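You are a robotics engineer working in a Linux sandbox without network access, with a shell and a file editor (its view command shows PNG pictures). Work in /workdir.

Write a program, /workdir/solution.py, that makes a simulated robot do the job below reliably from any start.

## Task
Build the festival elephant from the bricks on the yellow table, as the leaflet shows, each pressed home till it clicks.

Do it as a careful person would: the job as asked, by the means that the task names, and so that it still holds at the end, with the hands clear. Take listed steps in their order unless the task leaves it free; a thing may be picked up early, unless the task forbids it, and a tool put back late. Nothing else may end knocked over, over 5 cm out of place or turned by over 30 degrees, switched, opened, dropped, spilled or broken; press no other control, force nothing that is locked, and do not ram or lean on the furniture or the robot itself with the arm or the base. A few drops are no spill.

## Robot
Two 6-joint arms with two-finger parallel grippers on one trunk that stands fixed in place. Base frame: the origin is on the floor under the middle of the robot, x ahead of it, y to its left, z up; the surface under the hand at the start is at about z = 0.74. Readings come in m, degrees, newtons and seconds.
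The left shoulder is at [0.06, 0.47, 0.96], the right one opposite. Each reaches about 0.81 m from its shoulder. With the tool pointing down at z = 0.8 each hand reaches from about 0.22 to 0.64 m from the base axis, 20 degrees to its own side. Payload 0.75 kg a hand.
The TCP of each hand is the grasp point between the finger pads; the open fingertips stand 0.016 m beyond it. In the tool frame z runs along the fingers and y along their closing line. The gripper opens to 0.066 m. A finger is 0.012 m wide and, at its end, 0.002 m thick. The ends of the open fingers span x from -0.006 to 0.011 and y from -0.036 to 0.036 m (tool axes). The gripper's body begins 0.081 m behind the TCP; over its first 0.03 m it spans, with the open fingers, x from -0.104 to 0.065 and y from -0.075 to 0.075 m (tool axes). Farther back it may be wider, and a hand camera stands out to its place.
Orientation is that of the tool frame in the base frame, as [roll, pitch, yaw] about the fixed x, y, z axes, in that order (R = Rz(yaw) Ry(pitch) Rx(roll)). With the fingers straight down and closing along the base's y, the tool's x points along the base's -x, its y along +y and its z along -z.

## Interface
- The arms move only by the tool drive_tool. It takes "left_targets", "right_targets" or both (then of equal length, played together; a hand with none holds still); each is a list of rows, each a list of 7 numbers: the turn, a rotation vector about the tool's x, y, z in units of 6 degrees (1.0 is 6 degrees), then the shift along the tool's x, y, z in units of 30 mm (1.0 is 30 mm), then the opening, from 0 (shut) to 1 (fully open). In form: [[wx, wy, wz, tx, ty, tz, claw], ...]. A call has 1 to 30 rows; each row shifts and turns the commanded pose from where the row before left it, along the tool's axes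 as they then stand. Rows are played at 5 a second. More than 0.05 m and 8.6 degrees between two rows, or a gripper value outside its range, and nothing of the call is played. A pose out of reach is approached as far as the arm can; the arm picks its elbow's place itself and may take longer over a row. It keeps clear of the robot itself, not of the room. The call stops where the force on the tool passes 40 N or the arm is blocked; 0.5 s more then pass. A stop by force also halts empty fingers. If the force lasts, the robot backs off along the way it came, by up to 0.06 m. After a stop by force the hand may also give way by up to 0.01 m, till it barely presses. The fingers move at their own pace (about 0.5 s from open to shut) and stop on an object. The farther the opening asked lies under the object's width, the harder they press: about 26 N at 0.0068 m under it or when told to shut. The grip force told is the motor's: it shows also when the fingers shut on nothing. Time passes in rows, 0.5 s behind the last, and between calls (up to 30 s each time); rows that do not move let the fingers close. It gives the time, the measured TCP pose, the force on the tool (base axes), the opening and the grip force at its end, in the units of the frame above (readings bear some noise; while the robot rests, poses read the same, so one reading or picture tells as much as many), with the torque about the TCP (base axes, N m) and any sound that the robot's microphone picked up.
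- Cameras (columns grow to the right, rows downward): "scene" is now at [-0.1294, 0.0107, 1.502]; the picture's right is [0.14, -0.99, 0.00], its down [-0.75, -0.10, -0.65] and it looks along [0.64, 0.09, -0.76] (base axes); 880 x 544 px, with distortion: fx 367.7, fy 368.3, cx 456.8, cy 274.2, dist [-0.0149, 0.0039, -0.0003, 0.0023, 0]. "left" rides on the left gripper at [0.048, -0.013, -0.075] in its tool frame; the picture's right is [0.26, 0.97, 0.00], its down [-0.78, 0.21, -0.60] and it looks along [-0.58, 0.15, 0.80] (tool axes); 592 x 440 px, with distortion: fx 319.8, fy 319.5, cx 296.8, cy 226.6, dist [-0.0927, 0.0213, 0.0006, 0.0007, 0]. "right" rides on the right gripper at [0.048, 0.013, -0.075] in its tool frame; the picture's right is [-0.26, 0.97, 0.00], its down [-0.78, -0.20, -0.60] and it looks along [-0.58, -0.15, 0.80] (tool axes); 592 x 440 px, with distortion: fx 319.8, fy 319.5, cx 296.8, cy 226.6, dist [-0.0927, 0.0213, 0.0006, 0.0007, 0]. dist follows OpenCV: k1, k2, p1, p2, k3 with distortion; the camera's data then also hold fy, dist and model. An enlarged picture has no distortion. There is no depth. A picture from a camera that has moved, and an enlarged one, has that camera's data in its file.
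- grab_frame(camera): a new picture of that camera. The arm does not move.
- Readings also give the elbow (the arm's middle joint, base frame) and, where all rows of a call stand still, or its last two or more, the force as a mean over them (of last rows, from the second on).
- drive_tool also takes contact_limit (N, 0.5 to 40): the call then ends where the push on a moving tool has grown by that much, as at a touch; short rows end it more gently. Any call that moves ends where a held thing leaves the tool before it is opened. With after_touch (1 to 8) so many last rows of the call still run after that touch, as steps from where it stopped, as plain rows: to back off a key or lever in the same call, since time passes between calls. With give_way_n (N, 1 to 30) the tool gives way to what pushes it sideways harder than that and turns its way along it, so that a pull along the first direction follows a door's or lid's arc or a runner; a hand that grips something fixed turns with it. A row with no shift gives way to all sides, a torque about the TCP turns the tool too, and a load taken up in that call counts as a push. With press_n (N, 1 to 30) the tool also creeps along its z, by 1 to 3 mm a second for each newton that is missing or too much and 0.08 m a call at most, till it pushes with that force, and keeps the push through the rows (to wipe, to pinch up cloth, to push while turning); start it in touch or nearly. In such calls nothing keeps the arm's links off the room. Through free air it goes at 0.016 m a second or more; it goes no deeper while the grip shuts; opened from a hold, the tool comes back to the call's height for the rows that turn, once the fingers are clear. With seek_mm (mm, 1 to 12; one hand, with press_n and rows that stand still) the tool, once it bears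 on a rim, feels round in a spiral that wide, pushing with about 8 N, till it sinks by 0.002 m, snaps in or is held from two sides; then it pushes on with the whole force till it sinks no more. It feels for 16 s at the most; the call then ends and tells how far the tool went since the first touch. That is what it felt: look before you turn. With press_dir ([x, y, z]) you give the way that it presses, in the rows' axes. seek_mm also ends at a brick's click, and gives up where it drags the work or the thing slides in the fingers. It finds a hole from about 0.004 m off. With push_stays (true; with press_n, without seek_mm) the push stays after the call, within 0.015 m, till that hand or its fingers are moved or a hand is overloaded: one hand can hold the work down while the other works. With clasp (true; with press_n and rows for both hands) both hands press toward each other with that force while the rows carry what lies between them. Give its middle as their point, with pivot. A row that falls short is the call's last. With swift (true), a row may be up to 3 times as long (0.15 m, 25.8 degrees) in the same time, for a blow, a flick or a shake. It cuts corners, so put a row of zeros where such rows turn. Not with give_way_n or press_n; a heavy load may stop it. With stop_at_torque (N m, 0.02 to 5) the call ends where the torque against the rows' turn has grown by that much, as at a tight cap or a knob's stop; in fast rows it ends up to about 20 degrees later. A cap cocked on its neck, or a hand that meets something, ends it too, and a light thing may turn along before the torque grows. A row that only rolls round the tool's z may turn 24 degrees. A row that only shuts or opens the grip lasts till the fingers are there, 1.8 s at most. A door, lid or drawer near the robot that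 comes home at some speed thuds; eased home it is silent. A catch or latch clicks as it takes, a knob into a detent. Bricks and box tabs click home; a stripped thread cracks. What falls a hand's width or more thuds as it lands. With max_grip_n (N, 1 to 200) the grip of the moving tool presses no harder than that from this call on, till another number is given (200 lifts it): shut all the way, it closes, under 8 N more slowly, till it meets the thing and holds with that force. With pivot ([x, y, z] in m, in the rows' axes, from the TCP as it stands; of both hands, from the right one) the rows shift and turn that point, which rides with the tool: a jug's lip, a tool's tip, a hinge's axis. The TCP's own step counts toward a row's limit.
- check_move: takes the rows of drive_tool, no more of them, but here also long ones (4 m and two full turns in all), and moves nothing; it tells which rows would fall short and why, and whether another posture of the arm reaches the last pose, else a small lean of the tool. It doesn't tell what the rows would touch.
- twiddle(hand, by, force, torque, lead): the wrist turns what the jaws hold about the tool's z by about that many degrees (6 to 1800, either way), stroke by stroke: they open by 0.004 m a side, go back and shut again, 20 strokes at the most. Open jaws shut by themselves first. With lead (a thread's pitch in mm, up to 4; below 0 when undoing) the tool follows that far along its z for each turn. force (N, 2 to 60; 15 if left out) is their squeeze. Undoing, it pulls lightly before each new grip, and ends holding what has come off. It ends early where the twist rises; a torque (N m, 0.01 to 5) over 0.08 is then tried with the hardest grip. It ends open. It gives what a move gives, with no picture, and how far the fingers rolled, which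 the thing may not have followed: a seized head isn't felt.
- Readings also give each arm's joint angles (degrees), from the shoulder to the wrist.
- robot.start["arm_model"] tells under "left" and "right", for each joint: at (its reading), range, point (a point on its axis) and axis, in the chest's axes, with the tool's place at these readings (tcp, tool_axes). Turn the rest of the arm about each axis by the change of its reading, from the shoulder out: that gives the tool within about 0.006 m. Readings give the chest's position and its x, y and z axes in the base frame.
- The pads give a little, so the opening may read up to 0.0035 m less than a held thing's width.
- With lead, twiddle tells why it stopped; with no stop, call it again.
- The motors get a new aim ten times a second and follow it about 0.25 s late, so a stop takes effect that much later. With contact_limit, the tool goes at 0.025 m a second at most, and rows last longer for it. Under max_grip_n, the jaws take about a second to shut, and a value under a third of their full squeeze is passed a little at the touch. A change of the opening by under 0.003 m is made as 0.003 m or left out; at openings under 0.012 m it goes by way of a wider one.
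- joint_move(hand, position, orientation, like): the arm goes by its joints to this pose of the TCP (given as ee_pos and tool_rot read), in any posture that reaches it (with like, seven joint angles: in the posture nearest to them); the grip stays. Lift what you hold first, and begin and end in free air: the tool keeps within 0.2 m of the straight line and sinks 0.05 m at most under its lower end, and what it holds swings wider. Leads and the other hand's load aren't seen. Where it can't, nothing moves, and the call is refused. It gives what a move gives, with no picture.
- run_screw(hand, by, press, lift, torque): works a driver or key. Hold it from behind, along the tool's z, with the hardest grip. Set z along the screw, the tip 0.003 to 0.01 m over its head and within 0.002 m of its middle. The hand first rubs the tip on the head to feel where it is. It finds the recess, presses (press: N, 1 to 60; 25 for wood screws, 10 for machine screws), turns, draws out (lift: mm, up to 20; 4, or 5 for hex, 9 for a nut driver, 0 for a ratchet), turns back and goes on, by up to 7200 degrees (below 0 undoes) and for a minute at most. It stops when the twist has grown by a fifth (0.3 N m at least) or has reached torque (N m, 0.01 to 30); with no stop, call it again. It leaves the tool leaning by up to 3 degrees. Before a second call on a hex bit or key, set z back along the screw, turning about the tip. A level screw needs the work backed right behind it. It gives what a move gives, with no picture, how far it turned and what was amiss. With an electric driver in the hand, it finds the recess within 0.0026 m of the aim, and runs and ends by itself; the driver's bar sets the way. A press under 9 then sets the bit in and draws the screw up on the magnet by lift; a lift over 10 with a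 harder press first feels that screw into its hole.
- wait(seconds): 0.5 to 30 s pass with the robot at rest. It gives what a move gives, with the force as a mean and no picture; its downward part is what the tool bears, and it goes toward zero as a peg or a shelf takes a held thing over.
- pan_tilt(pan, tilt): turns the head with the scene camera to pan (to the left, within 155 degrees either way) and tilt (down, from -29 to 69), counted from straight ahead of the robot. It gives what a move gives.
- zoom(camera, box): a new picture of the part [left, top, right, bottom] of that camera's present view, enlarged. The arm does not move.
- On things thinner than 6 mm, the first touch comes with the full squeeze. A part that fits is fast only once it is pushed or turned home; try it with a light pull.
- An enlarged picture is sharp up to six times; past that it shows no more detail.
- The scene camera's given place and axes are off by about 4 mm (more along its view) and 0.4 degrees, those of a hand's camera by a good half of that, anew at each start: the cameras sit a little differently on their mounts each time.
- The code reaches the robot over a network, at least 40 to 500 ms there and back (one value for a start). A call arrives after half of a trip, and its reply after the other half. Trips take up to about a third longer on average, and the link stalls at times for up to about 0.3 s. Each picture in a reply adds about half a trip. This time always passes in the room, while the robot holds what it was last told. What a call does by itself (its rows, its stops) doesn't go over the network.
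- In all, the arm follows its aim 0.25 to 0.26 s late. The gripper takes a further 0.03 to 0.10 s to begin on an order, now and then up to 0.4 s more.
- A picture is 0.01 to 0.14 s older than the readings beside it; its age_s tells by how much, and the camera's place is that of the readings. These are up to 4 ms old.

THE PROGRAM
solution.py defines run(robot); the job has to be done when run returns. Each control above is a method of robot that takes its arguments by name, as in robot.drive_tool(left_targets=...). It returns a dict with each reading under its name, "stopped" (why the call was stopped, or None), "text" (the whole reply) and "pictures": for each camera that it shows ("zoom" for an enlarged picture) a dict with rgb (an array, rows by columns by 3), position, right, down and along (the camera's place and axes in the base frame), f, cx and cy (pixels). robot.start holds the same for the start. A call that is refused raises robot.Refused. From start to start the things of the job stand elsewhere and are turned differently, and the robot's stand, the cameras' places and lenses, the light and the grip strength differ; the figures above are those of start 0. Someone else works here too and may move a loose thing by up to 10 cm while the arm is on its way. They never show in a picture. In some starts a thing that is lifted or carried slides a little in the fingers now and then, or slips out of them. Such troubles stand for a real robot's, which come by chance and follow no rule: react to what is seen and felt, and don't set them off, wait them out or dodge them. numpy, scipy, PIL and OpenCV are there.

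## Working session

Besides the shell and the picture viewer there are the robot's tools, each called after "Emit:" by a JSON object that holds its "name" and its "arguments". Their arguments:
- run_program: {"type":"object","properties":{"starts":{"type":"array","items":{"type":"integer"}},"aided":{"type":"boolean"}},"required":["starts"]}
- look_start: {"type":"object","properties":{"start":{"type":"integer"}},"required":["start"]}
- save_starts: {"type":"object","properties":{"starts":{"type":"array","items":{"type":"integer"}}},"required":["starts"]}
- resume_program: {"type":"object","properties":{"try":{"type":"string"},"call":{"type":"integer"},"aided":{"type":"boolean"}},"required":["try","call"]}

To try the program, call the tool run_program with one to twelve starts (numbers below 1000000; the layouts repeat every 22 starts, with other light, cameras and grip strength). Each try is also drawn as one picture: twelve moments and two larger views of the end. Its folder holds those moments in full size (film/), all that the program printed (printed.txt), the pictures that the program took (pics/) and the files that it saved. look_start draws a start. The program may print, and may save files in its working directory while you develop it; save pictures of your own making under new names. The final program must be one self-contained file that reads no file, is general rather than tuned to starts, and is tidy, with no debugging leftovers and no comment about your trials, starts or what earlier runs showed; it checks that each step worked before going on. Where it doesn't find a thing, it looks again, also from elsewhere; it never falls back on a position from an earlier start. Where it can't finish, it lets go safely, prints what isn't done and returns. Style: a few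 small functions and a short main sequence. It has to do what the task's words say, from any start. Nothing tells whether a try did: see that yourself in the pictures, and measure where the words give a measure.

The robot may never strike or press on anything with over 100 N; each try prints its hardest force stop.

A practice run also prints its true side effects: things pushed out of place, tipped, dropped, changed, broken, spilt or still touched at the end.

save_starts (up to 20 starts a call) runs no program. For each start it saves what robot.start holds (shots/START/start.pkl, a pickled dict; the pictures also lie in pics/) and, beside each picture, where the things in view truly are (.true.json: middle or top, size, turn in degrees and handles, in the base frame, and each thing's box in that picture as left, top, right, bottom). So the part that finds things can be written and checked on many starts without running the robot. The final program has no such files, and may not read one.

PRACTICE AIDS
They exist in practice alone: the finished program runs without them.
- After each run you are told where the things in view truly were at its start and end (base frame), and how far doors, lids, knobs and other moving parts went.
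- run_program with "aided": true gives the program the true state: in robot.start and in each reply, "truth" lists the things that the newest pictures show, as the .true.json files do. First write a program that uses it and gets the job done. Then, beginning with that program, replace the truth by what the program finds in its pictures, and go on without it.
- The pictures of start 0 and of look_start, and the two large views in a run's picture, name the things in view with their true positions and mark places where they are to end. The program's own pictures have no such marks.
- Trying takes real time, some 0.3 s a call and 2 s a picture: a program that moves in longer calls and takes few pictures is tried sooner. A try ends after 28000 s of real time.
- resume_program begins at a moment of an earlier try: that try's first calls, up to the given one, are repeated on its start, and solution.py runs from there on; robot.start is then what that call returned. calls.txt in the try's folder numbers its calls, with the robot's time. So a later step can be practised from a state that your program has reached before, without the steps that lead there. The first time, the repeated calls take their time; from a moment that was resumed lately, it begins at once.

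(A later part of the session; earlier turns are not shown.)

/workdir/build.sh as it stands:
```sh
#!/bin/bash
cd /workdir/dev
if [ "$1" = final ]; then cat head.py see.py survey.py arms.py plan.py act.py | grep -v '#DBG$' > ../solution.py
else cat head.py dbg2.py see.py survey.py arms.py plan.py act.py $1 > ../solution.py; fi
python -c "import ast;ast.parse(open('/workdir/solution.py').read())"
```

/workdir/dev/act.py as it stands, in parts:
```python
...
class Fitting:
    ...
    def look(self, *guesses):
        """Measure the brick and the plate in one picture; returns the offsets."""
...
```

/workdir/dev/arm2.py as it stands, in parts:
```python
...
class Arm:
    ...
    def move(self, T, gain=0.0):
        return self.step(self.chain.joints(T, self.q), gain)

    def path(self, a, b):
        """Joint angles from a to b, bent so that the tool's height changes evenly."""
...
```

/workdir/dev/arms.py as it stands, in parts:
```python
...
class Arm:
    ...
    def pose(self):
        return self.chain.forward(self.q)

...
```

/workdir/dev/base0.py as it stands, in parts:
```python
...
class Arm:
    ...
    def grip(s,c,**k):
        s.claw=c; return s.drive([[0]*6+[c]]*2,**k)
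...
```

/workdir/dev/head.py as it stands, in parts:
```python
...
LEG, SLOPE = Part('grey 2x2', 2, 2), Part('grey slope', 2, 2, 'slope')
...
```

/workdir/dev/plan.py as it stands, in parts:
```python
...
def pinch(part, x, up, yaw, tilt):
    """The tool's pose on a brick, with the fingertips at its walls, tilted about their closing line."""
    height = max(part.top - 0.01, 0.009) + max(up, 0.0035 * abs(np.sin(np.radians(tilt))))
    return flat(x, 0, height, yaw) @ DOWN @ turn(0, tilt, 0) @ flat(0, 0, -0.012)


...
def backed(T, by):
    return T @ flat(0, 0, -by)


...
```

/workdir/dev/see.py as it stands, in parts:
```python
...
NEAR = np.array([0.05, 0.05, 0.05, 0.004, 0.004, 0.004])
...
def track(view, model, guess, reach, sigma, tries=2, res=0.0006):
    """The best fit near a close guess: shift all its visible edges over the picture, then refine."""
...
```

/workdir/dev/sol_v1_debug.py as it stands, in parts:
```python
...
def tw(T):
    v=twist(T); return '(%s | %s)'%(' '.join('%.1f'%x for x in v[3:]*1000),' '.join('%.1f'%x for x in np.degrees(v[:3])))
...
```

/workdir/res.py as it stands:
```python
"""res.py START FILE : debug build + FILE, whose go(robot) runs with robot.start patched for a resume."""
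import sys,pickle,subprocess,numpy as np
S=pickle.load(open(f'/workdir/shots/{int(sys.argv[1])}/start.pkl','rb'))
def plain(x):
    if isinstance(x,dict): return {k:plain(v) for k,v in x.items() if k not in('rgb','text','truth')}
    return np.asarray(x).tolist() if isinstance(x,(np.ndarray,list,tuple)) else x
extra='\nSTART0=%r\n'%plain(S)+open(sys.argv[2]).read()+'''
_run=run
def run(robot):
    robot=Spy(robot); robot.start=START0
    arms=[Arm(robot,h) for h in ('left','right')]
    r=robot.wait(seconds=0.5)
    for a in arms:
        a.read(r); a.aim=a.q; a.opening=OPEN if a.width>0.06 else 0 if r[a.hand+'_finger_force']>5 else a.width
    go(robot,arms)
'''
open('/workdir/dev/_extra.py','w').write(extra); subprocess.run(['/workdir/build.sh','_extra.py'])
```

Emit:
{"name": "run_program", "arguments": {"starts": [20,21,1102,1103,1105,1106,1107,1108,1109,1110,1111,1118]}}

```text
start 20: the program ran to its end; ended at 706 s after 786 calls; force stops 0; side effects: none; picture: runs/059_start20/film.png
truly, at the start (base frame, m): green base plate middle [0.473, 0.049, 0.745], turned -176.0 degrees; grey two-by-two brick middle [0.541, 0.295, 0.752], turned 50.0 degrees; grey two-by-two brick middle [0.467, -0.061, 0.752], turned 8.0 degrees; grey two-by-six brick middle [0.606, -0.092, 0.752], turned -160.0 degrees; grey two-by-two sloped brick middle [0.242, 0.166, 0.752], turned 18.0 degrees; grey one-by-two brick middle [0.62, 0.034, 0.752], turned -110.0 degrees; red two-by-four brick middle [0.587, -0.242, 0.752], turned -46.0 degrees; grey two-by-four brick middle [0.451, -0.372, 0.752], turned -104.0 degrees; pink two-by-four brick middle [0.342, -0.004, 0.752], turned 92.0 degrees; grey two-by-two sloped brick middle [0.508, 0.191, 0.752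], turned -45.0 degrees; blue two-by-two brick middle [0.439, 0.273, 0.752], turned -158.0 degrees; orange round brick middle [0.268, -0.092, 0.752], turned 52.0 degrees
truly, at the end (base frame, m): green base plate middle [0.41, 0.193, 0.745], turned -174.0 degrees; grey two-by-two brick middle [0.362, 0.188, 0.758], turned 96.0 degrees; grey two-by-two brick middle [0.426, 0.195, 0.758], turned 6.0 degrees; grey two-by-six brick middle [0.394, 0.192, 0.777], turned 6.0 degrees; grey one-by-two brick middle [0.45, 0.197, 0.816], turned -84.0 degrees; red two-by-four brick middle [0.378, 0.19, 0.797], turned -174.0 degrees; pink two-by-four brick middle [0.426, 0.195, 0.816], turned 96.0 degrees; blue two-by-two brick middle [0.378, 0.19, 0.816], turned -84.0 degrees; orange round brick middle [0.378, 0.19, 0.835], turned 96.0 degrees
Looking again: the grey 2x2 is not where it was seen
The elephant is built.

start 21: the program ran to its end; ended at 760 s after 850 calls; force stops 1, the hardest at 41 N; side effects: none; picture: runs/059_start21/film.png
truly, at the start (base frame, m): green base plate middle [0.568, -0.207, 0.745], turned -17.0 degrees; grey two-by-two brick middle [0.649, 0.199, 0.752], turned -30.0 degrees; grey two-by-two brick middle [0.537, -0.329, 0.752], turned 25.0 degrees; grey two-by-six brick middle [0.567, 0.246, 0.752], turned -72.0 degrees; grey two-by-two sloped brick middle [0.632, 0.122, 0.752], turned -37.0 degrees; grey one-by-two brick middle [0.492, 0.243, 0.752], turned -61.0 degrees; red two-by-four brick middle [0.505, 0.049, 0.752], turned 149.0 degrees; grey two-by-four brick middle [0.34, -0.196, 0.752], turned -71.0 degrees; pink two-by-four brick middle [0.352, -0.075, 0.752], turned -94.0 degrees; grey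 two-by-two sloped brick middle [0.444, -0.037, 0.752], turned 112.0 degrees; blue two-by-two brick middle [0.501, 0.376, 0.752], turned -104.0 degrees; orange round brick middle [0.376, 0.035, 0.752], turned 82.0 degrees
truly, at the end (base frame, m): green base plate middle [0.485, -0.276, 0.745], turned -14.0 degrees; grey two-by-two brick middle [0.47, -0.272, 0.758], turned 166.0 degrees; grey two-by-two brick middle [0.532, -0.288, 0.758], turned -14.0 degrees; grey two-by-six brick middle [0.501, -0.28, 0.777], turned 166.0 degrees; grey two-by-two sloped brick middle [0.439, -0.264, 0.816], turned 166.0 degrees; grey one-by-two brick middle [0.431, -0.262, 0.777], turned 76.0 degrees; grey two-by-four brick middle [0.454, -0.268, 0.797], turned 166.0 degrees; pink two-by-four brick middle [0.47, -0.272, 0.816], turned -104.0 degrees; grey two-by-two sloped brick middle [0.423, -0.26, 0.758], turned 166.0 degrees; blue two-by-two brick middle [0.516, -0.284, 0.816], turned 166.0 degrees; orange round brick middle [0.516, -0.284, 0.835], turned -14.0 degrees
Looking again: the grey slope is not where it was seen
The elephant is built.

start 1102: the program ran to its end; ended at 161 s after 282 calls; force stops 0; side effects: elephant is still touched; picture: runs/059_start1102/film.png
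truly, at the start (base frame, m): green base plate middle [0.439, -0.247, 0.745], turned -105.0 degrees; grey two-by-two brick middle [0.599, 0.141, 0.752], turned 63.0 degrees; grey two-by-two brick middle [0.577, -0.164, 0.752], turned -54.0 degrees; grey two-by-six brick middle [0.474, 0.311, 0.752], turned 111.0 degrees; grey two-by-two sloped brick middle [0.569, 0.246, 0.752], turned -70.0 degrees; grey one-by-two brick middle [0.359, 0.421, 0.752], turned -140.0 degrees; red two-by-four brick middle [0.497, -0.056, 0.752], turned -106.0 degrees; grey two-by-four brick middle [0.474, 0.073, 0.752], turned -173.0 degrees; pink two-by-four brick middle [0.347, 0.184, 0.752], turned -22.0 degrees; grey two-by-two sloped brick middle [0.389, 0.022, 0.752], turned -11.0 degrees; blue two-by-two brick middle [0.624, 0.255, 0.752], turned 79.0 degrees; orange round brick middle [0.548, 0.055, 0.752], turned -28.0 degrees
truly, at the end (base frame, m): green base plate middle [0.273, -0.477, 1.014], turned -180.0 degrees; grey two-by-two brick middle [0.287, -0.476, 1.029], turned 0.0 degrees; grey two-by-two brick middle [0.224, -0.477, 1.022], turned -89.0 degrees; grey two-by-six brick middle [0.474, 0.311, 0.752], turned 111.0 degrees; grey two-by-two sloped brick middle [0.569, 0.246, 0.752], turned -70.0 degrees; grey one-by-two brick middle [0.359, 0.421, 0.752], turned -140.0 degrees; red two-by-four brick middle [0.497, -0.056, 0.752], turned -106.0 degrees; grey two-by-four brick middle [0.474, 0.073, 0.752], turned -173.0 degrees; pink two-by-four brick middle [0.347, 0.184, 0.752], turned -22.0 degrees; grey two-by-two sloped brick middle [0.389, 0.022, 0.752], turned -11.0 degrees; blue two-by-two brick middle [0.624, 0.255, 0.752], turned 79.0 degrees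; orange round brick middle [0.548, 0.055, 0.752], turned -28.0 degrees
Looking again: the plate is not to be seen
Looking again: the plate is not to be seen
Looking again: the plate is not to be seen
Looking again: the plate is not to be seen
Looking again: the plate is not to be seen
Looking again: the plate is not to be seen
Looking again: the plate is not to be seen
Looking again: the plate is not to be seen
Looking again: the plate is not to be seen
Looking again: the plate is not to be seen
Looking again: the plate is not to be seen
Looking again: the plate is not to be seen
Looking again: the plate is not to be seen
Looking again: the plate is not to be seen
Not done: the grey 2x6 is not on; the grey slope is not on; the grey 1x2 is not on; the red 2x4 is not on; the grey 2x4 is not on; the pink 2x4 is not on; the grey slope is not on; the blue 2x2 is not on; the orange round is not on; the last check, as the plate is not to be seen

start 1103: the program ran to its end; ended at 746 s after 807 calls; force stops 0; side effects: none; picture: runs/059_start1103/film.png
truly, at the start (base frame, m): green base plate middle [0.302, 0.004, 0.745], turned -70.0 degrees; grey two-by-two brick middle [0.426, -0.138, 0.752], turned 115.0 degrees; grey two-by-two brick middle [0.564, -0.106, 0.752], turned 23.0 degrees; grey two-by-six brick middle [0.582, 0.099, 0.752], turned 60.0 degrees; grey two-by-two sloped brick middle [0.66, 0.1, 0.752], turned -162.0 degrees; grey one-by-two brick middle [0.396, 0.183, 0.752], turned 121.0 degrees; red two-by-four brick middle [0.469, -0.289, 0.752], turned 91.0 degrees; grey two-by-four brick middle [0.482, -0.132, 0.752], turned 82.0 degrees; pink two-by-four brick middle [0.287, -0.3, 0.752], turned -23.0 degrees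; grey two-by-two sloped brick middle [0.485, 0.195, 0.752], turned 53.0 degrees; blue two-by-two brick middle [0.59, 0.306, 0.752], turned 21.0 degrees; orange round brick middle [0.547, 0.004, 0.752], turned 77.0 degrees
truly, at the end (base frame, m): green base plate middle [0.354, 0.213, 0.745], turned -73.0 degrees; grey two-by-two brick middle [0.369, 0.167, 0.758], turned 108.0 degrees; grey two-by-two brick middle [0.349, 0.229, 0.758], turned 17.0 degrees; grey two-by-six brick middle [0.359, 0.198, 0.777], turned 107.0 degrees; grey two-by-two sloped brick middle [0.34, 0.259, 0.816], turned 108.0 degrees; grey one-by-two brick middle [0.337, 0.267, 0.777], turned 17.0 degrees; red two-by-four brick middle [0.364, 0.183, 0.797], turned 108.0 degrees; grey two-by-four brick middle [0.344, 0.244, 0.797], turned 108.0 degrees; pink two-by-four brick middle [0.349, 0.228, 0.816], turned -162.0 degrees; grey two-by-two sloped brick middle [0.335, 0.274, 0.758], turned 107.0 degrees; blue two-by-two brick middle [0.364, 0.183, 0.816], turned -72.0 degrees; orange round brick middle [0.363, 0.183, 0.835], turned 108.0 degrees
The elephant is built.

start 1105: the program ran to its end; ended at 856 s after 772 calls; force stops 0; side effects: none; picture: runs/059_start1105/film.png
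truly, at the start (base frame, m): green base plate middle [0.357, 0.001, 0.745], turned -152.0 degrees; grey two-by-two brick middle [0.631, 0.225, 0.752], turned -145.0 degrees; grey two-by-two brick middle [0.493, -0.287, 0.752], turned 146.0 degrees; grey two-by-six brick middle [0.534, -0.077, 0.752], turned -100.0 degrees; grey two-by-two sloped brick middle [0.323, 0.247, 0.752], turned 49.0 degrees; grey one-by-two brick middle [0.514, 0.239, 0.752], turned 69.0 degrees; red two-by-four brick middle [0.438, -0.212, 0.752], turned 92.0 degrees; grey two-by-four brick middle [0.299, -0.183, 0.752], turned 170.0 degrees; pink two-by-four brick middle [0.64, -0.109, 0.752], turned -117.0 degrees; grey two-by-two sloped brick middle [0.563, 0.22, 0.752], turned -108.0 degrees; blue two-by-two brick middle [0.501, 0.084, 0.752], turned -22.0 degrees; orange round brick middle [0.555, -0.242, 0.752], turned -139.0 degrees
truly, at the end (base frame, m): green base plate middle [0.356, 0.212, 0.745], turned -152.0 degrees; grey two-by-two brick middle [0.314, 0.19, 0.758], turned -62.0 degrees; grey two-by-six brick middle [0.342, 0.205, 0.777], turned 28.0 degrees; red two-by-four brick middle [0.328, 0.197, 0.797], turned -152.0 degrees; pink two-by-four brick middle [0.37, 0.22, 0.816], turned -62.0 degrees; grey two-by-two sloped brick middle [0.399, 0.235, 0.816], turned 28.0 degrees; blue two-by-two brick middle [0.328, 0.197, 0.816], turned 28.0 degrees; orange round brick middle [0.328, 0.197, 0.835], turned -62.0 degrees
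Looking again: the grey 2x2 is not where it was seen
The elephant is built.

start 1106: the program ran to its end; ended at 830 s after 769 calls; force stops 0; side effects: none; picture: runs/059_start1106/film.png
truly, at the start (base frame, m): green base plate middle [0.492, 0.069, 0.745], turned -167.0 degrees; grey two-by-two brick middle [0.487, 0.215, 0.752], turned -91.0 degrees; grey two-by-two brick middle [0.502, -0.122, 0.752], turned -159.0 degrees; grey two-by-six brick middle [0.633, 0.286, 0.752], turned -130.0 degrees; grey two-by-two sloped brick middle [0.675, 0.141, 0.752], turned -74.0 degrees; grey one-by-two brick middle [0.256, 0.178, 0.752], turned 8.0 degrees; red two-by-four brick middle [0.51, -0.218, 0.752], turned -109.0 degrees; grey two-by-four brick middle [0.668, -0.242, 0.752], turned 59.0 degrees; pink two-by-four brick middle [0.408, -0.255, 0.752], turned -104.0 degrees; grey two-by-two sloped brick middle [0.511, -0.046, 0.752], turned 163.0 degrees; blue two-by-two brick middle [0.315, -0.007, 0.752], turned 85.0 degrees; orange round brick middle [0.423, -0.118, 0.752], turned -173.0 degrees
truly, at the end (base frame, m): green base plate middle [0.409, 0.194, 0.745], turned -166.0 degrees; grey two-by-two brick middle [0.363, 0.182, 0.758], turned -76.0 degrees; grey two-by-six brick middle [0.394, 0.191, 0.777], turned -166.0 degrees; grey two-by-two sloped brick middle [0.456, 0.207, 0.816], turned 14.0 degrees; red two-by-four brick middle [0.378, 0.187, 0.797], turned -166.0 degrees; pink two-by-four brick middle [0.425, 0.199, 0.816], turned 104.0 degrees; blue two-by-two brick middle [0.378, 0.187, 0.816], turned -165.0 degrees; orange round brick middle [0.378, 0.187, 0.835], turned -75.0 degrees
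Looking again: the grey 2x2 is not where it was seen
The elephant is built.

start 1107: the program ran to its end; ended at 737 s after 798 calls; force stops 0; side effects: none; picture: runs/059_start1107/film.png
truly, at the start (base frame, m): green base plate middle [0.485, -0.016, 0.745], turned -67.0 degrees; grey two-by-two brick middle [0.485, 0.11, 0.752], turned 175.0 degrees; grey two-by-two brick middle [0.41, -0.226, 0.752], turned -42.0 degrees; grey two-by-six brick middle [0.619, 0.281, 0.752], turned 151.0 degrees; grey two-by-two sloped brick middle [0.462, 0.428, 0.752], turned -180.0 degrees; grey one-by-two brick middle [0.465, 0.324, 0.752], turned -174.0 degrees; red two-by-four brick middle [0.338, 0.034, 0.752], turned -158.0 degrees; grey two-by-four brick middle [0.659, -0.088, 0.752], turned 174.0 degrees; pink two-by-four brick middle [0.353, 0.142, 0.752], turned 70.0 degrees; grey two-by-two sloped brick middle [0.643, 0.126, 0.752], turned 71.0 degrees; blue two-by-two brick middle [0.323, 0.29, 0.752], turned 6.0 degrees; orange round brick middle [0.543, -0.2, 0.752], turned 171.0 degrees
truly, at the end (base frame, m): green base plate middle [0.407, 0.188, 0.745], turned -68.0 degrees; grey two-by-two brick middle [0.425, 0.144, 0.758], turned 112.0 degrees; grey two-by-two brick middle [0.401, 0.203, 0.758], turned -158.0 degrees; grey two-by-six brick middle [0.413, 0.173, 0.777], turned 112.0 degrees; grey two-by-two sloped brick middle [0.384, 0.248, 0.758], turned 112.0 degrees; grey one-by-two brick middle [0.387, 0.24, 0.777], turned -158.0 degrees; red two-by-four brick middle [0.419, 0.158, 0.796], turned 112.0 degrees; grey two-by-four brick middle [0.395, 0.218, 0.797], turned -68.0 degrees; pink two-by-four brick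 middle [0.401, 0.203, 0.816], turned -158.0 degrees; grey two-by-two sloped brick middle [0.389, 0.233, 0.816], turned 112.0 degrees; blue two-by-two brick middle [0.419, 0.158, 0.816], turned -68.0 degrees; orange round brick middle [0.419, 0.158, 0.835], turned -158.0 degrees
Looking again: a thing seems to have moved
Looking again: a thing seems to have moved
The elephant is built.

start 1108: the program ran to its end; ended at 809 s after 782 calls; force stops 0; side effects: none; picture: runs/059_start1108/film.png
truly, at the start (base frame, m): green base plate middle [0.481, 0.042, 0.745], turned 0.0 degrees; grey two-by-two brick middle [0.542, 0.472, 0.752], turned -136.0 degrees; grey two-by-two brick middle [0.563, -0.171, 0.752], turned 72.0 degrees; grey two-by-six brick middle [0.415, 0.319, 0.752], turned -123.0 degrees; grey two-by-two sloped brick middle [0.467, 0.172, 0.752], turned 115.0 degrees; grey one-by-two brick middle [0.558, 0.242, 0.752], turned -103.0 degrees; red two-by-four brick middle [0.389, -0.312, 0.752], turned -56.0 degrees; grey two-by-four brick middle [0.321, -0.152, 0.752], turned -19.0 degrees; pink two-by-four brick middle [0.448, -0.149, 0.752], turned -164.0 degrees; grey two-by-two sloped brick middle [0.535, 0.151, 0.752], turned 148.0 degrees; blue two-by-two brick middle [0.288, 0.24, 0.752], turned -34.0 degrees; orange round brick middle [0.622, -0.067, 0.752], turned -10.0 degrees
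truly, at the end (base frame, m): green base plate middle [0.411, 0.186, 0.745], turned 2.0 degrees; grey two-by-two brick middle [0.395, 0.186, 0.758], turned -178.0 degrees; grey two-by-six brick middle [0.427, 0.187, 0.777], turned -178.0 degrees; grey two-by-two sloped brick middle [0.363, 0.185, 0.816], turned -178.0 degrees; grey one-by-two brick middle [0.355, 0.185, 0.777], turned -88.0 degrees; red two-by-four brick middle [0.443, 0.187, 0.797], turned -178.0 degrees; grey two-by-four brick middle [0.379, 0.185, 0.797], turned -178.0 degrees; pink two-by-four brick middle [0.395, 0.186, 0.816], turned -88.0 degrees; grey two-by-two sloped brick middle [0.347, 0.184, 0.758], turned -178.0 degrees; blue two-by-two brick middle [0.443, 0.187, 0.816], turned 2.0 degrees; orange round brick middle [0.443, 0.188, 0.835], turned 2.0 degrees
Looking again: the grey 2x2 is not where it was seen
The elephant is built.

start 1109: the program ran to its end; ended at 813 s after 680 calls; force stops 0; side effects: none; picture: runs/059_start1109/film.png
truly, at the start (base frame, m): green base plate middle [0.647, 0.199, 0.745], turned 84.0 degrees; grey two-by-two brick middle [0.521, 0.191, 0.752], turned 70.0 degrees; grey two-by-two brick middle [0.569, -0.226, 0.752], turned 156.0 degrees; grey two-by-six brick middle [0.305, 0.273, 0.752], turned 20.0 degrees; grey two-by-two sloped brick middle [0.414, 0.318, 0.752], turned 172.0 degrees; grey one-by-two brick middle [0.398, 0.266, 0.752], turned 85.0 degrees; red two-by-four brick middle [0.495, -0.218, 0.752], turned 10.0 degrees; grey two-by-four brick middle [0.426, 0.063, 0.752], turned 65.0 degrees; pink two-by-four brick middle [0.451, 0.189, 0.752], turned -71.0 degrees; grey two-by-two sloped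 brick middle [0.582, -0.03, 0.752], turned -159.0 degrees; blue two-by-two brick middle [0.688, 0.44, 0.752], turned -162.0 degrees; orange round brick middle [0.415, -0.054, 0.752], turned -133.0 degrees
truly, at the end (base frame, m): green base plate middle [0.492, 0.377, 0.745], turned 87.0 degrees; grey two-by-two brick middle [0.489, 0.329, 0.758], turned -3.0 degrees; grey two-by-two brick middle [0.493, 0.393, 0.758], turned -93.0 degrees; grey two-by-six brick middle [0.491, 0.361, 0.777], turned -93.0 degrees; grey two-by-two sloped brick middle [0.495, 0.441, 0.758], turned 87.0 degrees; grey one-by-two brick middle [0.494, 0.433, 0.777], turned 177.0 degrees; red two-by-four brick middle [0.49, 0.345, 0.796], turned 87.0 degrees; grey two-by-four brick middle [0.493, 0.409, 0.797], turned 87.0 degrees; pink two-by-four brick middle [0.492, 0.393, 0.816], turned -3.0 degrees; grey two-by-two sloped brick middle [0.494, 0.425, 0.816], turned 87.0 degrees; blue two-by-two brick middle [0.49, 0.345, 0.816], turned 87.0 degrees; orange round brick middle [0.49, 0.345, 0.835], turned 177.0 degrees
Looking again: a thing seems to have moved
The elephant is built.

start 1110: the program ran to its end; ended at 931 s after 865 calls; force stops 0; side effects: none; picture: runs/059_start1110/film.png
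truly, at the start (base frame, m): green base plate middle [0.524, -0.123, 0.745], turned 98.0 degrees; grey two-by-two brick middle [0.633, -0.072, 0.752], turned -4.0 degrees; grey two-by-two brick middle [0.451, -0.341, 0.752], turned -136.0 degrees; grey two-by-six brick middle [0.46, 0.223, 0.752], turned 35.0 degrees; grey two-by-two sloped brick middle [0.522, 0.122, 0.752], turned 116.0 degrees; grey one-by-two brick middle [0.586, 0.321, 0.752], turned -99.0 degrees; red two-by-four brick middle [0.611, -0.288, 0.752], turned 3.0 degrees; grey two-by-four brick middle [0.388, -0.113, 0.752], turned 88.0 degrees; pink two-by-four brick middle [0.341, -0.216, 0.752], turned -28.0 degrees; grey two-by-two sloped brick middle [0.494, 0.301, 0.752], turned 69.0 degrees; blue two-by-two brick middle [0.663, 0.093, 0.752], turned 116.0 degrees; orange round brick middle [0.718, -0.201, 0.752], turned -88.0 degrees
truly, at the end (base frame, m): green base plate middle [0.415, -0.248, 0.745], turned 97.0 degrees; grey two-by-two brick middle [0.413, -0.232, 0.758], turned 97.0 degrees; grey two-by-two brick middle [0.42, -0.296, 0.758], turned -83.0 degrees; grey two-by-six brick middle [0.416, -0.264, 0.777], turned -83.0 degrees; grey two-by-two sloped brick middle [0.407, -0.185, 0.758], turned 97.0 degrees; grey one-by-two brick middle [0.408, -0.193, 0.777], turned -173.0 degrees; red two-by-four brick middle [0.418, -0.28, 0.797], turned 97.0 degrees; grey two-by-four brick middle [0.411, -0.217, 0.797], turned 97.0 degrees; pink two-by-four brick middle [0.412, -0.233, 0.816], turned 7.0 degrees; grey two-by-two sloped brick middle [0.408, -0.201, 0.816], turned 97.0 degrees; blue two-by-two brick middle [0.418, -0.28, 0.816], turned -174.0 degrees; orange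 round brick middle [0.418, -0.28, 0.835], turned 6.0 degrees
The elephant is built.

start 1111: the program ran to its end; ended at 968 s after 769 calls; force stops 0; side effects: none; picture: runs/059_start1111/film.png
truly, at the start (base frame, m): green base plate middle [0.354, 0.065, 0.745], turned -67.0 degrees; grey two-by-two brick middle [0.637, 0.125, 0.752], turned -129.0 degrees; grey two-by-two brick middle [0.568, -0.179, 0.752], turned 100.0 degrees; grey two-by-six brick middle [0.39, 0.431, 0.752], turned -27.0 degrees; grey two-by-two sloped brick middle [0.486, 0.056, 0.752], turned 98.0 degrees; grey one-by-two brick middle [0.5, 0.222, 0.752], turned -15.0 degrees; red two-by-four brick middle [0.492, -0.091, 0.752], turned 143.0 degrees; grey two-by-four brick middle [0.573, 0.009, 0.752], turned 38.0 degrees; pink two-by-four brick middle [0.219, -0.08, 0.752], turned 94.0 degrees; grey two-by-two sloped brick middle [0.418, 0.198, 0.752], turned -27.0 degrees; blue two-by-two brick middle [0.438, 0.272, 0.752], turned -1.0 degrees; orange round brick middle [0.519, 0.128, 0.752], turned 68.0 degrees
truly, at the end (base frame, m): green base plate middle [0.345, 0.22, 0.745], turned -67.0 degrees; grey two-by-two brick middle [0.364, 0.176, 0.758], turned -157.0 degrees; grey two-by-two brick middle [0.339, 0.235, 0.758], turned 113.0 degrees; grey two-by-six brick middle [0.352, 0.205, 0.777], turned -67.0 degrees; grey two-by-two sloped brick middle [0.326, 0.264, 0.816], turned 113.0 degrees; grey one-by-two brick middle [0.323, 0.272, 0.777], turned 23.0 degrees; red two-by-four brick middle [0.358, 0.191, 0.797], turned -67.0 degrees; grey two-by-four brick middle [0.332, 0.25, 0.797], turned 113.0 degrees; pink two-by-four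 brick middle [0.339, 0.235, 0.816], turned -157.0 degrees; grey two-by-two sloped brick middle [0.32, 0.279, 0.758], turned 113.0 degrees; blue two-by-two brick middle [0.358, 0.191, 0.816], turned 113.0 degrees; orange round brick middle [0.357, 0.191, 0.835], turned 23.0 degrees
Looking again: a thing seems to have moved
The elephant is built.

start 1118: the program ran to its end; ended at 1415 s after 990 calls; force stops 0; side effects: none; picture: runs/059_start1118/film.png
truly, at the start (base frame, m): green base plate middle [0.484, 0.053, 0.745], turned -90.0 degrees; grey two-by-two brick middle [0.607, 0.091, 0.752], turned -155.0 degrees; grey two-by-two brick middle [0.612, 0.004, 0.752], turned 6.0 degrees; grey two-by-six brick middle [0.461, 0.192, 0.752], turned -40.0 degrees; grey two-by-two sloped brick middle [0.744, 0.349, 0.752], turned -5.0 degrees; grey one-by-two brick middle [0.482, 0.276, 0.752], turned 84.0 degrees; red two-by-four brick middle [0.486, -0.265, 0.752], turned -138.0 degrees; grey two-by-four brick middle [0.461, -0.145, 0.752], turned 92.0 degrees; pink two-by-four brick middle [0.691, -0.132, 0.752], turned 14.0 degrees; grey two-by-two sloped brick middle [0.381, 0.015, 0.752], turned 110.0 degrees; blue two-by-two brick middle [0.31, 0.194, 0.752], turned -82.0 degrees; orange round brick middle [0.3, 0.052, 0.752], turned 134.0 degrees
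truly, at the end (base frame, m): green base plate middle [0.432, 0.217, 0.745], turned -88.0 degrees; grey two-by-two brick middle [0.433, 0.169, 0.758], turned -178.0 degrees; grey two-by-two brick middle [0.431, 0.233, 0.758], turned -88.0 degrees; grey two-by-six brick middle [0.432, 0.201, 0.777], turned -88.0 degrees; grey two-by-two sloped brick middle [0.43, 0.265, 0.816], turned 92.0 degrees; grey one-by-two brick middle [0.43, 0.273, 0.777], turned 1.0 degrees; red two-by-four brick middle [0.432, 0.185, 0.796], turned -88.0 degrees; grey two-by-four brick middle [0.431, 0.249, 0.797], turned 92.0 degrees; pink two-by-four brick middle [0.431, 0.233, 0.816], turned -178.0 degrees; grey two-by-two sloped brick middle [0.43, 0.281, 0.758], turned 92.0 degrees; blue two-by-two brick middle [0.432, 0.185, 0.816], turned -88.0 degrees; orange round brick middle [0.432, 0.185, 0.835], turned 92.0 degrees
Looking again: the grey 2x2 is not where it was seen
Looking again: the grey slope is not where it was seen
Looking again: the grey slope is not where it was seen
Looking again: the grey slope is not where it was seen
The elephant is built.
```

View /workdir/runs/059_start20/film.png

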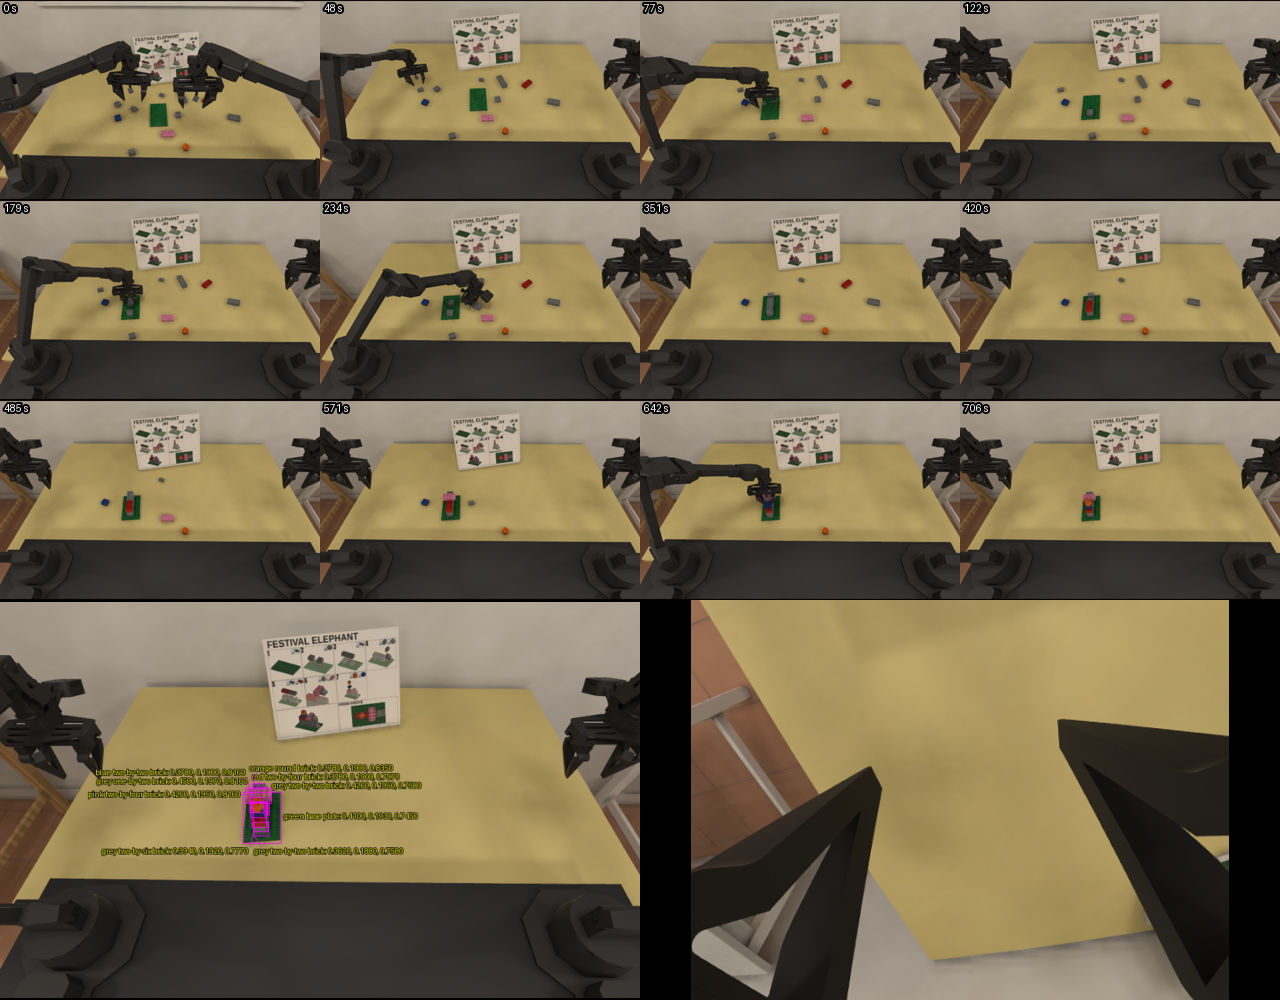

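```bash
cd /workdir; ls runs/059_start20 runs/059_start1102; ls runs/059_start1102/pics | grep -v zoom | grep png | sed -n '1,200p' | tr '\n' ' ' | cut -c1-1500; sed -n '95,135p' runs/059_start1102/calls.txt | tr '\n' ';'
```

```text
runs/059_start1102:
calls.txt
film
film.png
pics
printed.txt
solution.py

runs/059_start20:
calls.txt
film
film.png
pics
printed.txt
solution.py
000_left.png 000_right.png 000_scene.png 004_scene.png 015_right.png 017_right.png 019_right.png 023_right.png 033_scene.png 044_right.png 046_right.png 048_right.png 050_right.png 054_right.png 056_right.png 060_right.png 063_right.png 066_right.png 070_right.png 073_right.png 078_right.png 088_scene.png 099_left.png 101_left.png 103_left.png 107_left.png 117_scene.png 128_right.png 130_right.png 132_right.png 134_right.png 139_right.png 141_right.png 144_right.png 147_right.png 151_right.png 155_right.png 166_scene.png 175_scene.png 184_scene.png 193_scene.png 202_scene.png 211_scene.png 220_scene.png 229_scene.png 238_scene.png 247_scene.png 256_scene.png 265_scene.png 274_scene.png 283_scene.png 292_scene.png 
95 80.2 s drive_tool;96 80.3 s grab_frame;97 81.2 s joint_move;98 82.1 s joint_move;99 83.1 s drive_tool;100 84.0 s joint_move;101 85.0 s drive_tool;102 86.2 s drive_tool;103 88.0 s drive_tool;104 90.0 s joint_move;105 90.1 s grab_frame;106 90.3 s zoom;107 90.4 s zoom;108 90.6 s zoom;109 90.8 s zoom;110 90.9 s zoom;111 91.0 s zoom;112 91.2 s zoom;113 91.3 s zoom;114 96.0 s joint_move;115 96.0 s grab_frame;116 98.3 s joint_move;117 98.3 s grab_frame;118 99.8 s drive_tool;119 99.9 s grab_frame;120 101.0 s joint_move;121 101.0 s grab_frame;122 103.0 s drive_tool;123 106.4 s drive_tool;124 106.5 s grab_frame;125 107.9 s joint_move;126 108.0 s grab_frame;127 109.0 s joint_move;128 109.9 s joint_move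;129 110.0 s grab_frame;130 111.0 s joint_move;131 111.9 s joint_move;132 112.0 s grab_frame;133 113.0 s joint_move;134 113.9 s joint_move;135 114.0 s grab_frame;
```

```bash
cd /workdir && mkdir -p keep && cp -r runs/059_start20 runs/059_start1102 runs/059_start1118 keep/ && du -sh keep; cat mont.py; ls runs/059_start20/pics | grep -v zoom | grep png | sed 's/.png//;s/_left/l/;s/_right/r/;s/_scene/S/' | tr '\n' ' '; sed -n '136,150p' runs/059_start1102/calls.txt | tr '\n' ';'; cat dev/replay.py; python mont.py 3 0.7 runs/059_start1102/pics/{147_right,151_right,155_right,166_scene}.png runs/059_start1102/film/* 2>&1 | tail -1; ls runs/059_start1102/film
```

```text
488M	keep
import sys
from PIL import Image
def mont(files,out,cols=2,scale=1.0):
    ims=[Image.open(f).convert('RGB') for f in files]
    W=max(i.size[0] for i in ims); H=max(i.size[1] for i in ims)
    rows=(len(ims)+cols-1)//cols
    m=Image.new('RGB',(W*cols,H*rows))
    for k,im in enumerate(ims): m.paste(im,((k%cols)*W,(k//cols)*H))
    if scale!=1: m=m.resize((int(m.size[0]*scale),int(m.size[1]*scale)),Image.LANCZOS)
    m.save(out)
if __name__=='__main__':
    mont(sys.argv[3:], 'pics/m1.png', int(sys.argv[1]), float(sys.argv[2]))
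000l 000r 000S 004S 015l 017l 019l 023l 033S 044l 046l 048l 052l 062S 073l 085S 096l 098l 100l 102l 106l 108l 112l 115l 118l 122l 126l 131l 134l 139l 143l 157S 168r 170r 177S 187r 190r 192r 195r 205S 215l 217l 220l 222l 225l 227l 231l 234l 237l 241l 252S 263r 265r 267r 271r 281S 291l 293l 295l 297l 301l 303l 306l 311l 314l 324S 334l 339l 342l 345l 347l 350l 353l 355l 358l 362l 373S 383l 386l 388l 390l 393l 396l 399l 402l 405l 415S 426r 428r 430r 433r 443S 453l 456l 458l 460l 463l 465l 469l 472l 475l 478l 482l 485l 495S 506r 508r 510r 514r 524S 534l 537l 539l 541l 544l 546l 549l 554l 564S 574l 577l 579l 581l 583l 586l 588l 591l 594l 597l 602l 611S 622l 633S 644l 646l 648l 651l 660S 670l 673l 675l 677l 680l 682l 685l 688l 691l 705S 715l 718l 720l 722l 725l 727l 730l 733l 736l 739l 743l 753S 764r 766r 768r 771r 780S 790l 793l 795l 797l 800l 802l 805l 809l 818S 136 115.0 s joint_move;137 115.8 s joint_move;138 117.3 s wait;139 117.5 s grab_frame;140 118.5 s joint_move;141 119.3 s joint_move;142 120.5 s drive_tool;143 121.3 s joint_move;144 122.3 s drive_tool;145 128.2 s drive_tool;146 129.8 s drive_tool;147 131.4 s joint_move;148 131.5 s grab_frame;149 131.7 s zoom;150 131.8 s zoom;import sys,glob,json,re,pickle,os
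sys.path.insert(0,'/workdir/dev')
import numpy as np, cv2
def load_lib(path='/workdir/solution.py'):
    import types
    L=types.ModuleType('L'); exec(compile(open(path).read(),path,'exec'),L.__dict__); return L
def pic(p):
    d=json.load(open(p[:-4]+'.json')); d['rgb']=cv2.imread(p)[...,::-1].copy(); return d
def pics(run): return sorted(glob.glob(f'/workdir/runs/{run}/pics/*.png'),key=lambda p:int(os.path.basename(p).split('_')[0]))
def start(n): return pickle.load(open(f'/workdir/shots/{n}/start.pkl','rb'))
def surveys(run):
    """lists of zoom tiles, one per survey"""
    out=[]
    for p in pics(run):
        if p.endswith('_scene.png'): out.append([])
        elif p.endswith('_zoom.png') and out: out[-1].append(p)
    return [o for o in out if len(o)==8]
def by_call(run):
    """call number -> picture path (whole tries only)"""
    calls=[l.split() for l in open(f'/workdir/runs/{run}/calls.txt') if l[0].isdigit()]
    n=[int(c[0]) for c in calls if c[-1] in('grab_frame','zoom')]
    P=[p for p in pics(run) if not os.path.basename(p).startswith('000')]
    return dict(zip(n[len(n)-len(P):],P))
00_0s.png
01_18s.png
02_39s.png
03_57s.png
04_80s.png
05_96s.png
06_119s.png
07_134s.png
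08_142s.png
09_148s.png
10_155s.png
11_161s.png
```

```bash
cd /workdir && python mont.py 3 0.62 runs/059_start1102/pics/{151_right,155_right,166_scene}.png runs/059_start1102/film/{06,07,11}*
```

```text
(no output)
```

View /workdir/pics/m1.png

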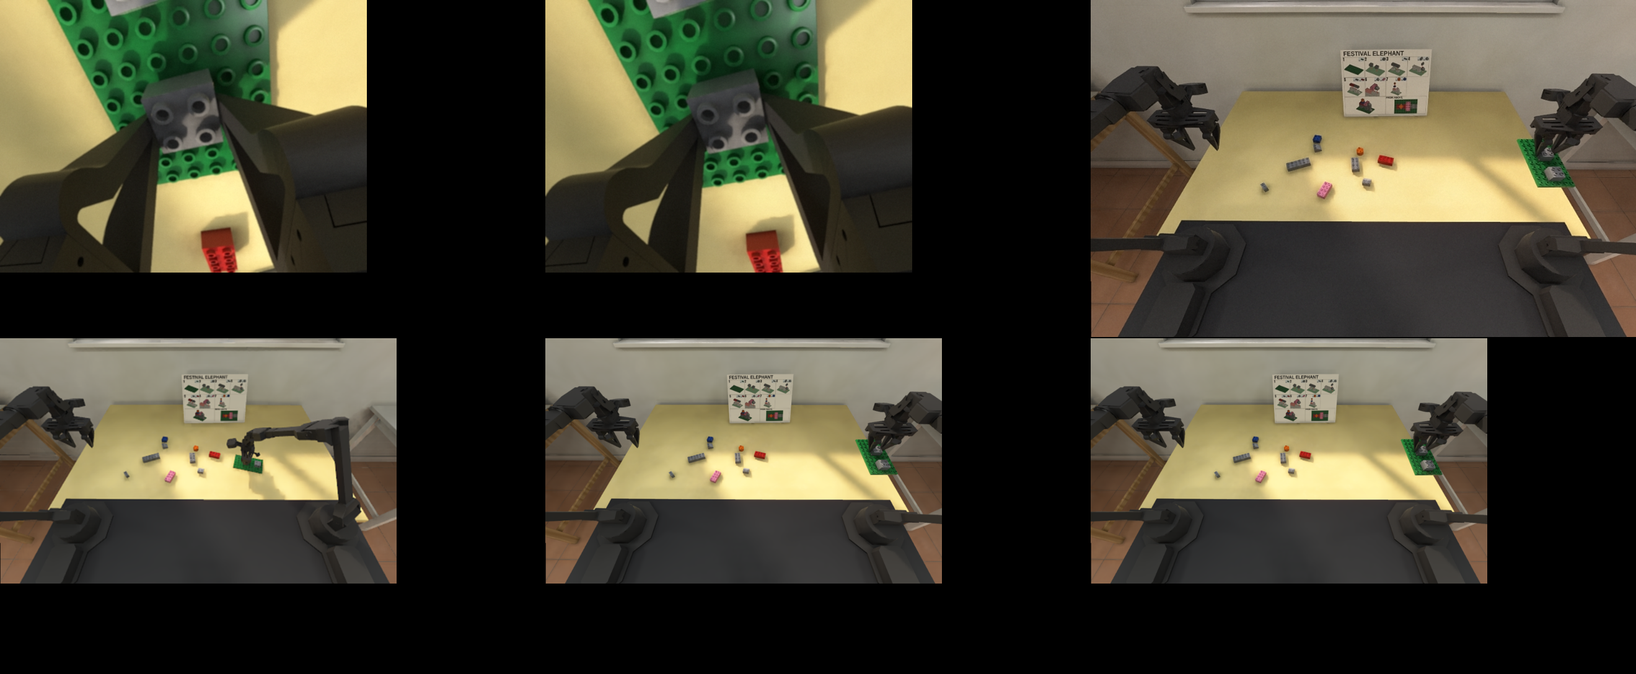

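```bash
cd /workdir && cat > dev/r13.py <<'E'
def go(robot, arms):
    arm = arms[1]
    def show(tag): print(tag, 'width', arm.width, 'z', round(arm.pose[2, 3] * 1000, 1), arm.force)
    view = arm.look(); hold = pinch(LEG, 0, 0, 0, 0)
    fit = track(view, LEG.model, arm.pose @ inv(hold), 0.005, NEAR)
    print(fit.quality, tw(hold @ inv(arm.pose) @ fit.pose))
    show('start')
    arm.grip(0.0316 + 0.002); show('open'); arm.look()
    robot.zoom(camera='right', box=[180, 80, 420, 260])
    arm.move(backed(arm.pose, 0.008)); show('backed'); arm.look()
    robot.zoom(camera='right', box=[180, 80, 420, 260])
    arm.grip(0.0476); show('wide'); arm.look()
E
python - <<'E'
import pickle,json,glob,os,sys
sys.path.insert(0,'/workdir/dev')
print(os.path.exists('/workdir/shots/1102'))
E
```

```text
False
```

Emit:
{"name": "save_starts", "arguments": {"starts": [1102,20,21,1118]}}

```text
shots/1102: start.pkl, pics/000_scene.true.json, pics/000_right.true.json, pics/000_left.true.json
shots/20: start.pkl, pics/000_scene.true.json, pics/000_right.true.json, pics/000_left.true.json
shots/21: start.pkl, pics/000_scene.true.json, pics/000_right.true.json, pics/000_left.true.json
shots/1118: start.pkl, pics/000_scene.true.json, pics/000_right.true.json, pics/000_left.true.json
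```

```bash
cd /workdir && python res.py 1102 dev/r13.py
```

```text
(no output)
```

Emit:
{"name": "resume_program", "arguments": {"try": "059_start1102", "call": 141}}

```text
start 1102: the program ran to its end; ended at 124 s after 10 calls; force stops 0; side effects: none; picture: runs/061_start1102/film.png
truly, at the start (base frame, m): green base plate middle [0.439, -0.247, 0.745], turned -105.0 degrees; grey two-by-two brick middle [0.599, 0.141, 0.752], turned 63.0 degrees; grey two-by-two brick middle [0.577, -0.164, 0.752], turned -54.0 degrees; grey two-by-six brick middle [0.474, 0.311, 0.752], turned 111.0 degrees; grey two-by-two sloped brick middle [0.569, 0.246, 0.752], turned -70.0 degrees; grey one-by-two brick middle [0.359, 0.421, 0.752], turned -140.0 degrees; red two-by-four brick middle [0.497, -0.056, 0.752], turned -106.0 degrees; grey two-by-four brick middle [0.474, 0.073, 0.752], turned -173.0 degrees; pink two-by-four brick middle [0.347, 0.184, 0.752], turned -22.0 degrees; grey two-by-two sloped brick middle [0.389, 0.022, 0.752], turned -11.0 degrees; blue two-by-two brick middle [0.624, 0.255, 0.752], turned 79.0 degrees; orange round brick middle [0.548, 0.055, 0.752], turned -28.0 degrees
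truly, at the end (base frame, m): green base plate middle [0.438, -0.245, 0.745], turned -104.0 degrees; grey two-by-two brick middle [0.442, -0.23, 0.758], turned 76.0 degrees; grey two-by-two brick middle [0.427, -0.292, 0.758], turned -14.0 degrees; grey two-by-six brick middle [0.474, 0.311, 0.752], turned 111.0 degrees; grey two-by-two sloped brick middle [0.569, 0.246, 0.752], turned -70.0 degrees; grey one-by-two brick middle [0.359, 0.421, 0.752], turned -140.0 degrees; red two-by-four brick middle [0.497, -0.056, 0.752], turned -106.0 degrees; grey two-by-four brick middle [0.474, 0.073, 0.752], turned -173.0 degrees; pink two-by-four brick middle [0.347, 0.184, 0.752], turned -22.0 degrees; grey two-by-two sloped brick middle [0.389, 0.022, 0.752], turned -11.0 degrees; blue two-by-two brick middle [0.624, 0.255, 0.752], turned 79.0 degrees; orange round brick middle [0.548, 0.055, 0.752], turned -28.0 degrees
0.7854822061815099 (-0.6 1.1 1.6 | 0.2 -0.6 -0.0)
start width 0.0308 z 764.1 [-2.  -0.7  1.9]
open width 0.0337 z 763.9 [ 0.9  0.5 -0.4]
backed width 0.0337 z 772.2 [ 2.1  0.5 -1.4]
wide width 0.0478 z 772.3 [ 0.6  1.  -2.3]
```

```bash
cd /workdir && cat > dev/r14.py <<'E'
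def go(robot, arms):
    arm = arms[1]
    print('width', arm.width, 'pose', (arm.pose[:3, 3] * 1000).round(1), arm.force); arm.look()
    robot.zoom(camera='right', box=[180, 80, 420, 260])
E
python res.py 1102 dev/r14.py
```

```text
(no output)
```

Emit:
{"name": "resume_program", "arguments": {"try": "059_start1102", "call": 143}}

```text
start 1102: the program ran to its end; ended at 123 s after 3 calls; force stops 0; side effects: elephant is still touched; picture: runs/062_start1102/film.png
truly, at the start (base frame, m): green base plate middle [0.439, -0.247, 0.745], turned -105.0 degrees; grey two-by-two brick middle [0.599, 0.141, 0.752], turned 63.0 degrees; grey two-by-two brick middle [0.577, -0.164, 0.752], turned -54.0 degrees; grey two-by-six brick middle [0.474, 0.311, 0.752], turned 111.0 degrees; grey two-by-two sloped brick middle [0.569, 0.246, 0.752], turned -70.0 degrees; grey one-by-two brick middle [0.359, 0.421, 0.752], turned -140.0 degrees; red two-by-four brick middle [0.497, -0.056, 0.752], turned -106.0 degrees; grey two-by-four brick middle [0.474, 0.073, 0.752], turned -173.0 degrees; pink two-by-four brick middle [0.347, 0.184, 0.752], turned -22.0 degrees; grey two-by-two sloped brick middle [0.389, 0.022, 0.752], turned -11.0 degrees; blue two-by-two brick middle [0.624, 0.255, 0.752], turned 79.0 degrees; orange round brick middle [0.548, 0.055, 0.752], turned -28.0 degrees
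truly, at the end (base frame, m): green base plate middle [0.441, -0.245, 0.751], turned -105.0 degrees; grey two-by-two brick middle [0.444, -0.23, 0.765], turned 75.0 degrees; grey two-by-two brick middle [0.428, -0.292, 0.761], turned -15.0 degrees; grey two-by-six brick middle [0.474, 0.311, 0.752], turned 111.0 degrees; grey two-by-two sloped brick middle [0.569, 0.246, 0.752], turned -70.0 degrees; grey one-by-two brick middle [0.359, 0.421, 0.752], turned -140.0 degrees; red two-by-four brick middle [0.497, -0.056, 0.752], turned -106.0 degrees; grey two-by-four brick middle [0.474, 0.073, 0.752], turned -173.0 degrees; pink two-by-four brick middle [0.347, 0.184, 0.752], turned -22.0 degrees; grey two-by-two sloped brick middle [0.389, 0.022, 0.752], turned -11.0 degrees; blue two-by-two brick middle [0.624, 0.255, 0.752], turned 79.0 degrees; orange round brick middle [0.548, 0.055, 0.752], turned -28.0 degrees
width 0.034 pose [ 445.8 -216.1  771.9] [-0.5  0.4 -2.9]
```

Emit:
{"name": "resume_program", "arguments": {"try": "059_start1102", "call": 145}}

```text
start 1102: the program ran to its end; ended at 130 s after 3 calls; force stops 0; side effects: elephant is still touched; picture: runs/063_start1102/film.png
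truly, at the start (base frame, m): green base plate middle [0.439, -0.247, 0.745], turned -105.0 degrees; grey two-by-two brick middle [0.599, 0.141, 0.752], turned 63.0 degrees; grey two-by-two brick middle [0.577, -0.164, 0.752], turned -54.0 degrees; grey two-by-six brick middle [0.474, 0.311, 0.752], turned 111.0 degrees; grey two-by-two sloped brick middle [0.569, 0.246, 0.752], turned -70.0 degrees; grey one-by-two brick middle [0.359, 0.421, 0.752], turned -140.0 degrees; red two-by-four brick middle [0.497, -0.056, 0.752], turned -106.0 degrees; grey two-by-four brick middle [0.474, 0.073, 0.752], turned -173.0 degrees; pink two-by-four brick middle [0.347, 0.184, 0.752], turned -22.0 degrees; grey two-by-two sloped brick middle [0.389, 0.022, 0.752], turned -11.0 degrees; blue two-by-two brick middle [0.624, 0.255, 0.752], turned 79.0 degrees; orange round brick middle [0.548, 0.055, 0.752], turned -28.0 degrees
truly, at the end (base frame, m): green base plate middle [0.441, -0.244, 0.786], turned -105.0 degrees; grey two-by-two brick middle [0.445, -0.23, 0.801], turned 75.0 degrees; grey two-by-two brick middle [0.428, -0.292, 0.795], turned -15.0 degrees; grey two-by-six brick middle [0.474, 0.311, 0.752], turned 111.0 degrees; grey two-by-two sloped brick middle [0.569, 0.246, 0.752], turned -70.0 degrees; grey one-by-two brick middle [0.359, 0.421, 0.752], turned -140.0 degrees; red two-by-four brick middle [0.497, -0.056, 0.752], turned -106.0 degrees; grey two-by-four brick middle [0.474, 0.073, 0.752], turned -173.0 degrees; pink two-by-four brick middle [0.347, 0.184, 0.752], turned -22.0 degrees; grey two-by-two sloped brick middle [0.389, 0.022, 0.752], turned -11.0 degrees; blue two-by-two brick middle [0.624, 0.255, 0.752], turned 79.0 degrees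; orange round brick middle [0.548, 0.055, 0.752], turned -28.0 degrees
width 0.0348 pose [ 446.7 -216.3  807.5] [-0.1 -0.8 -2.4]
```

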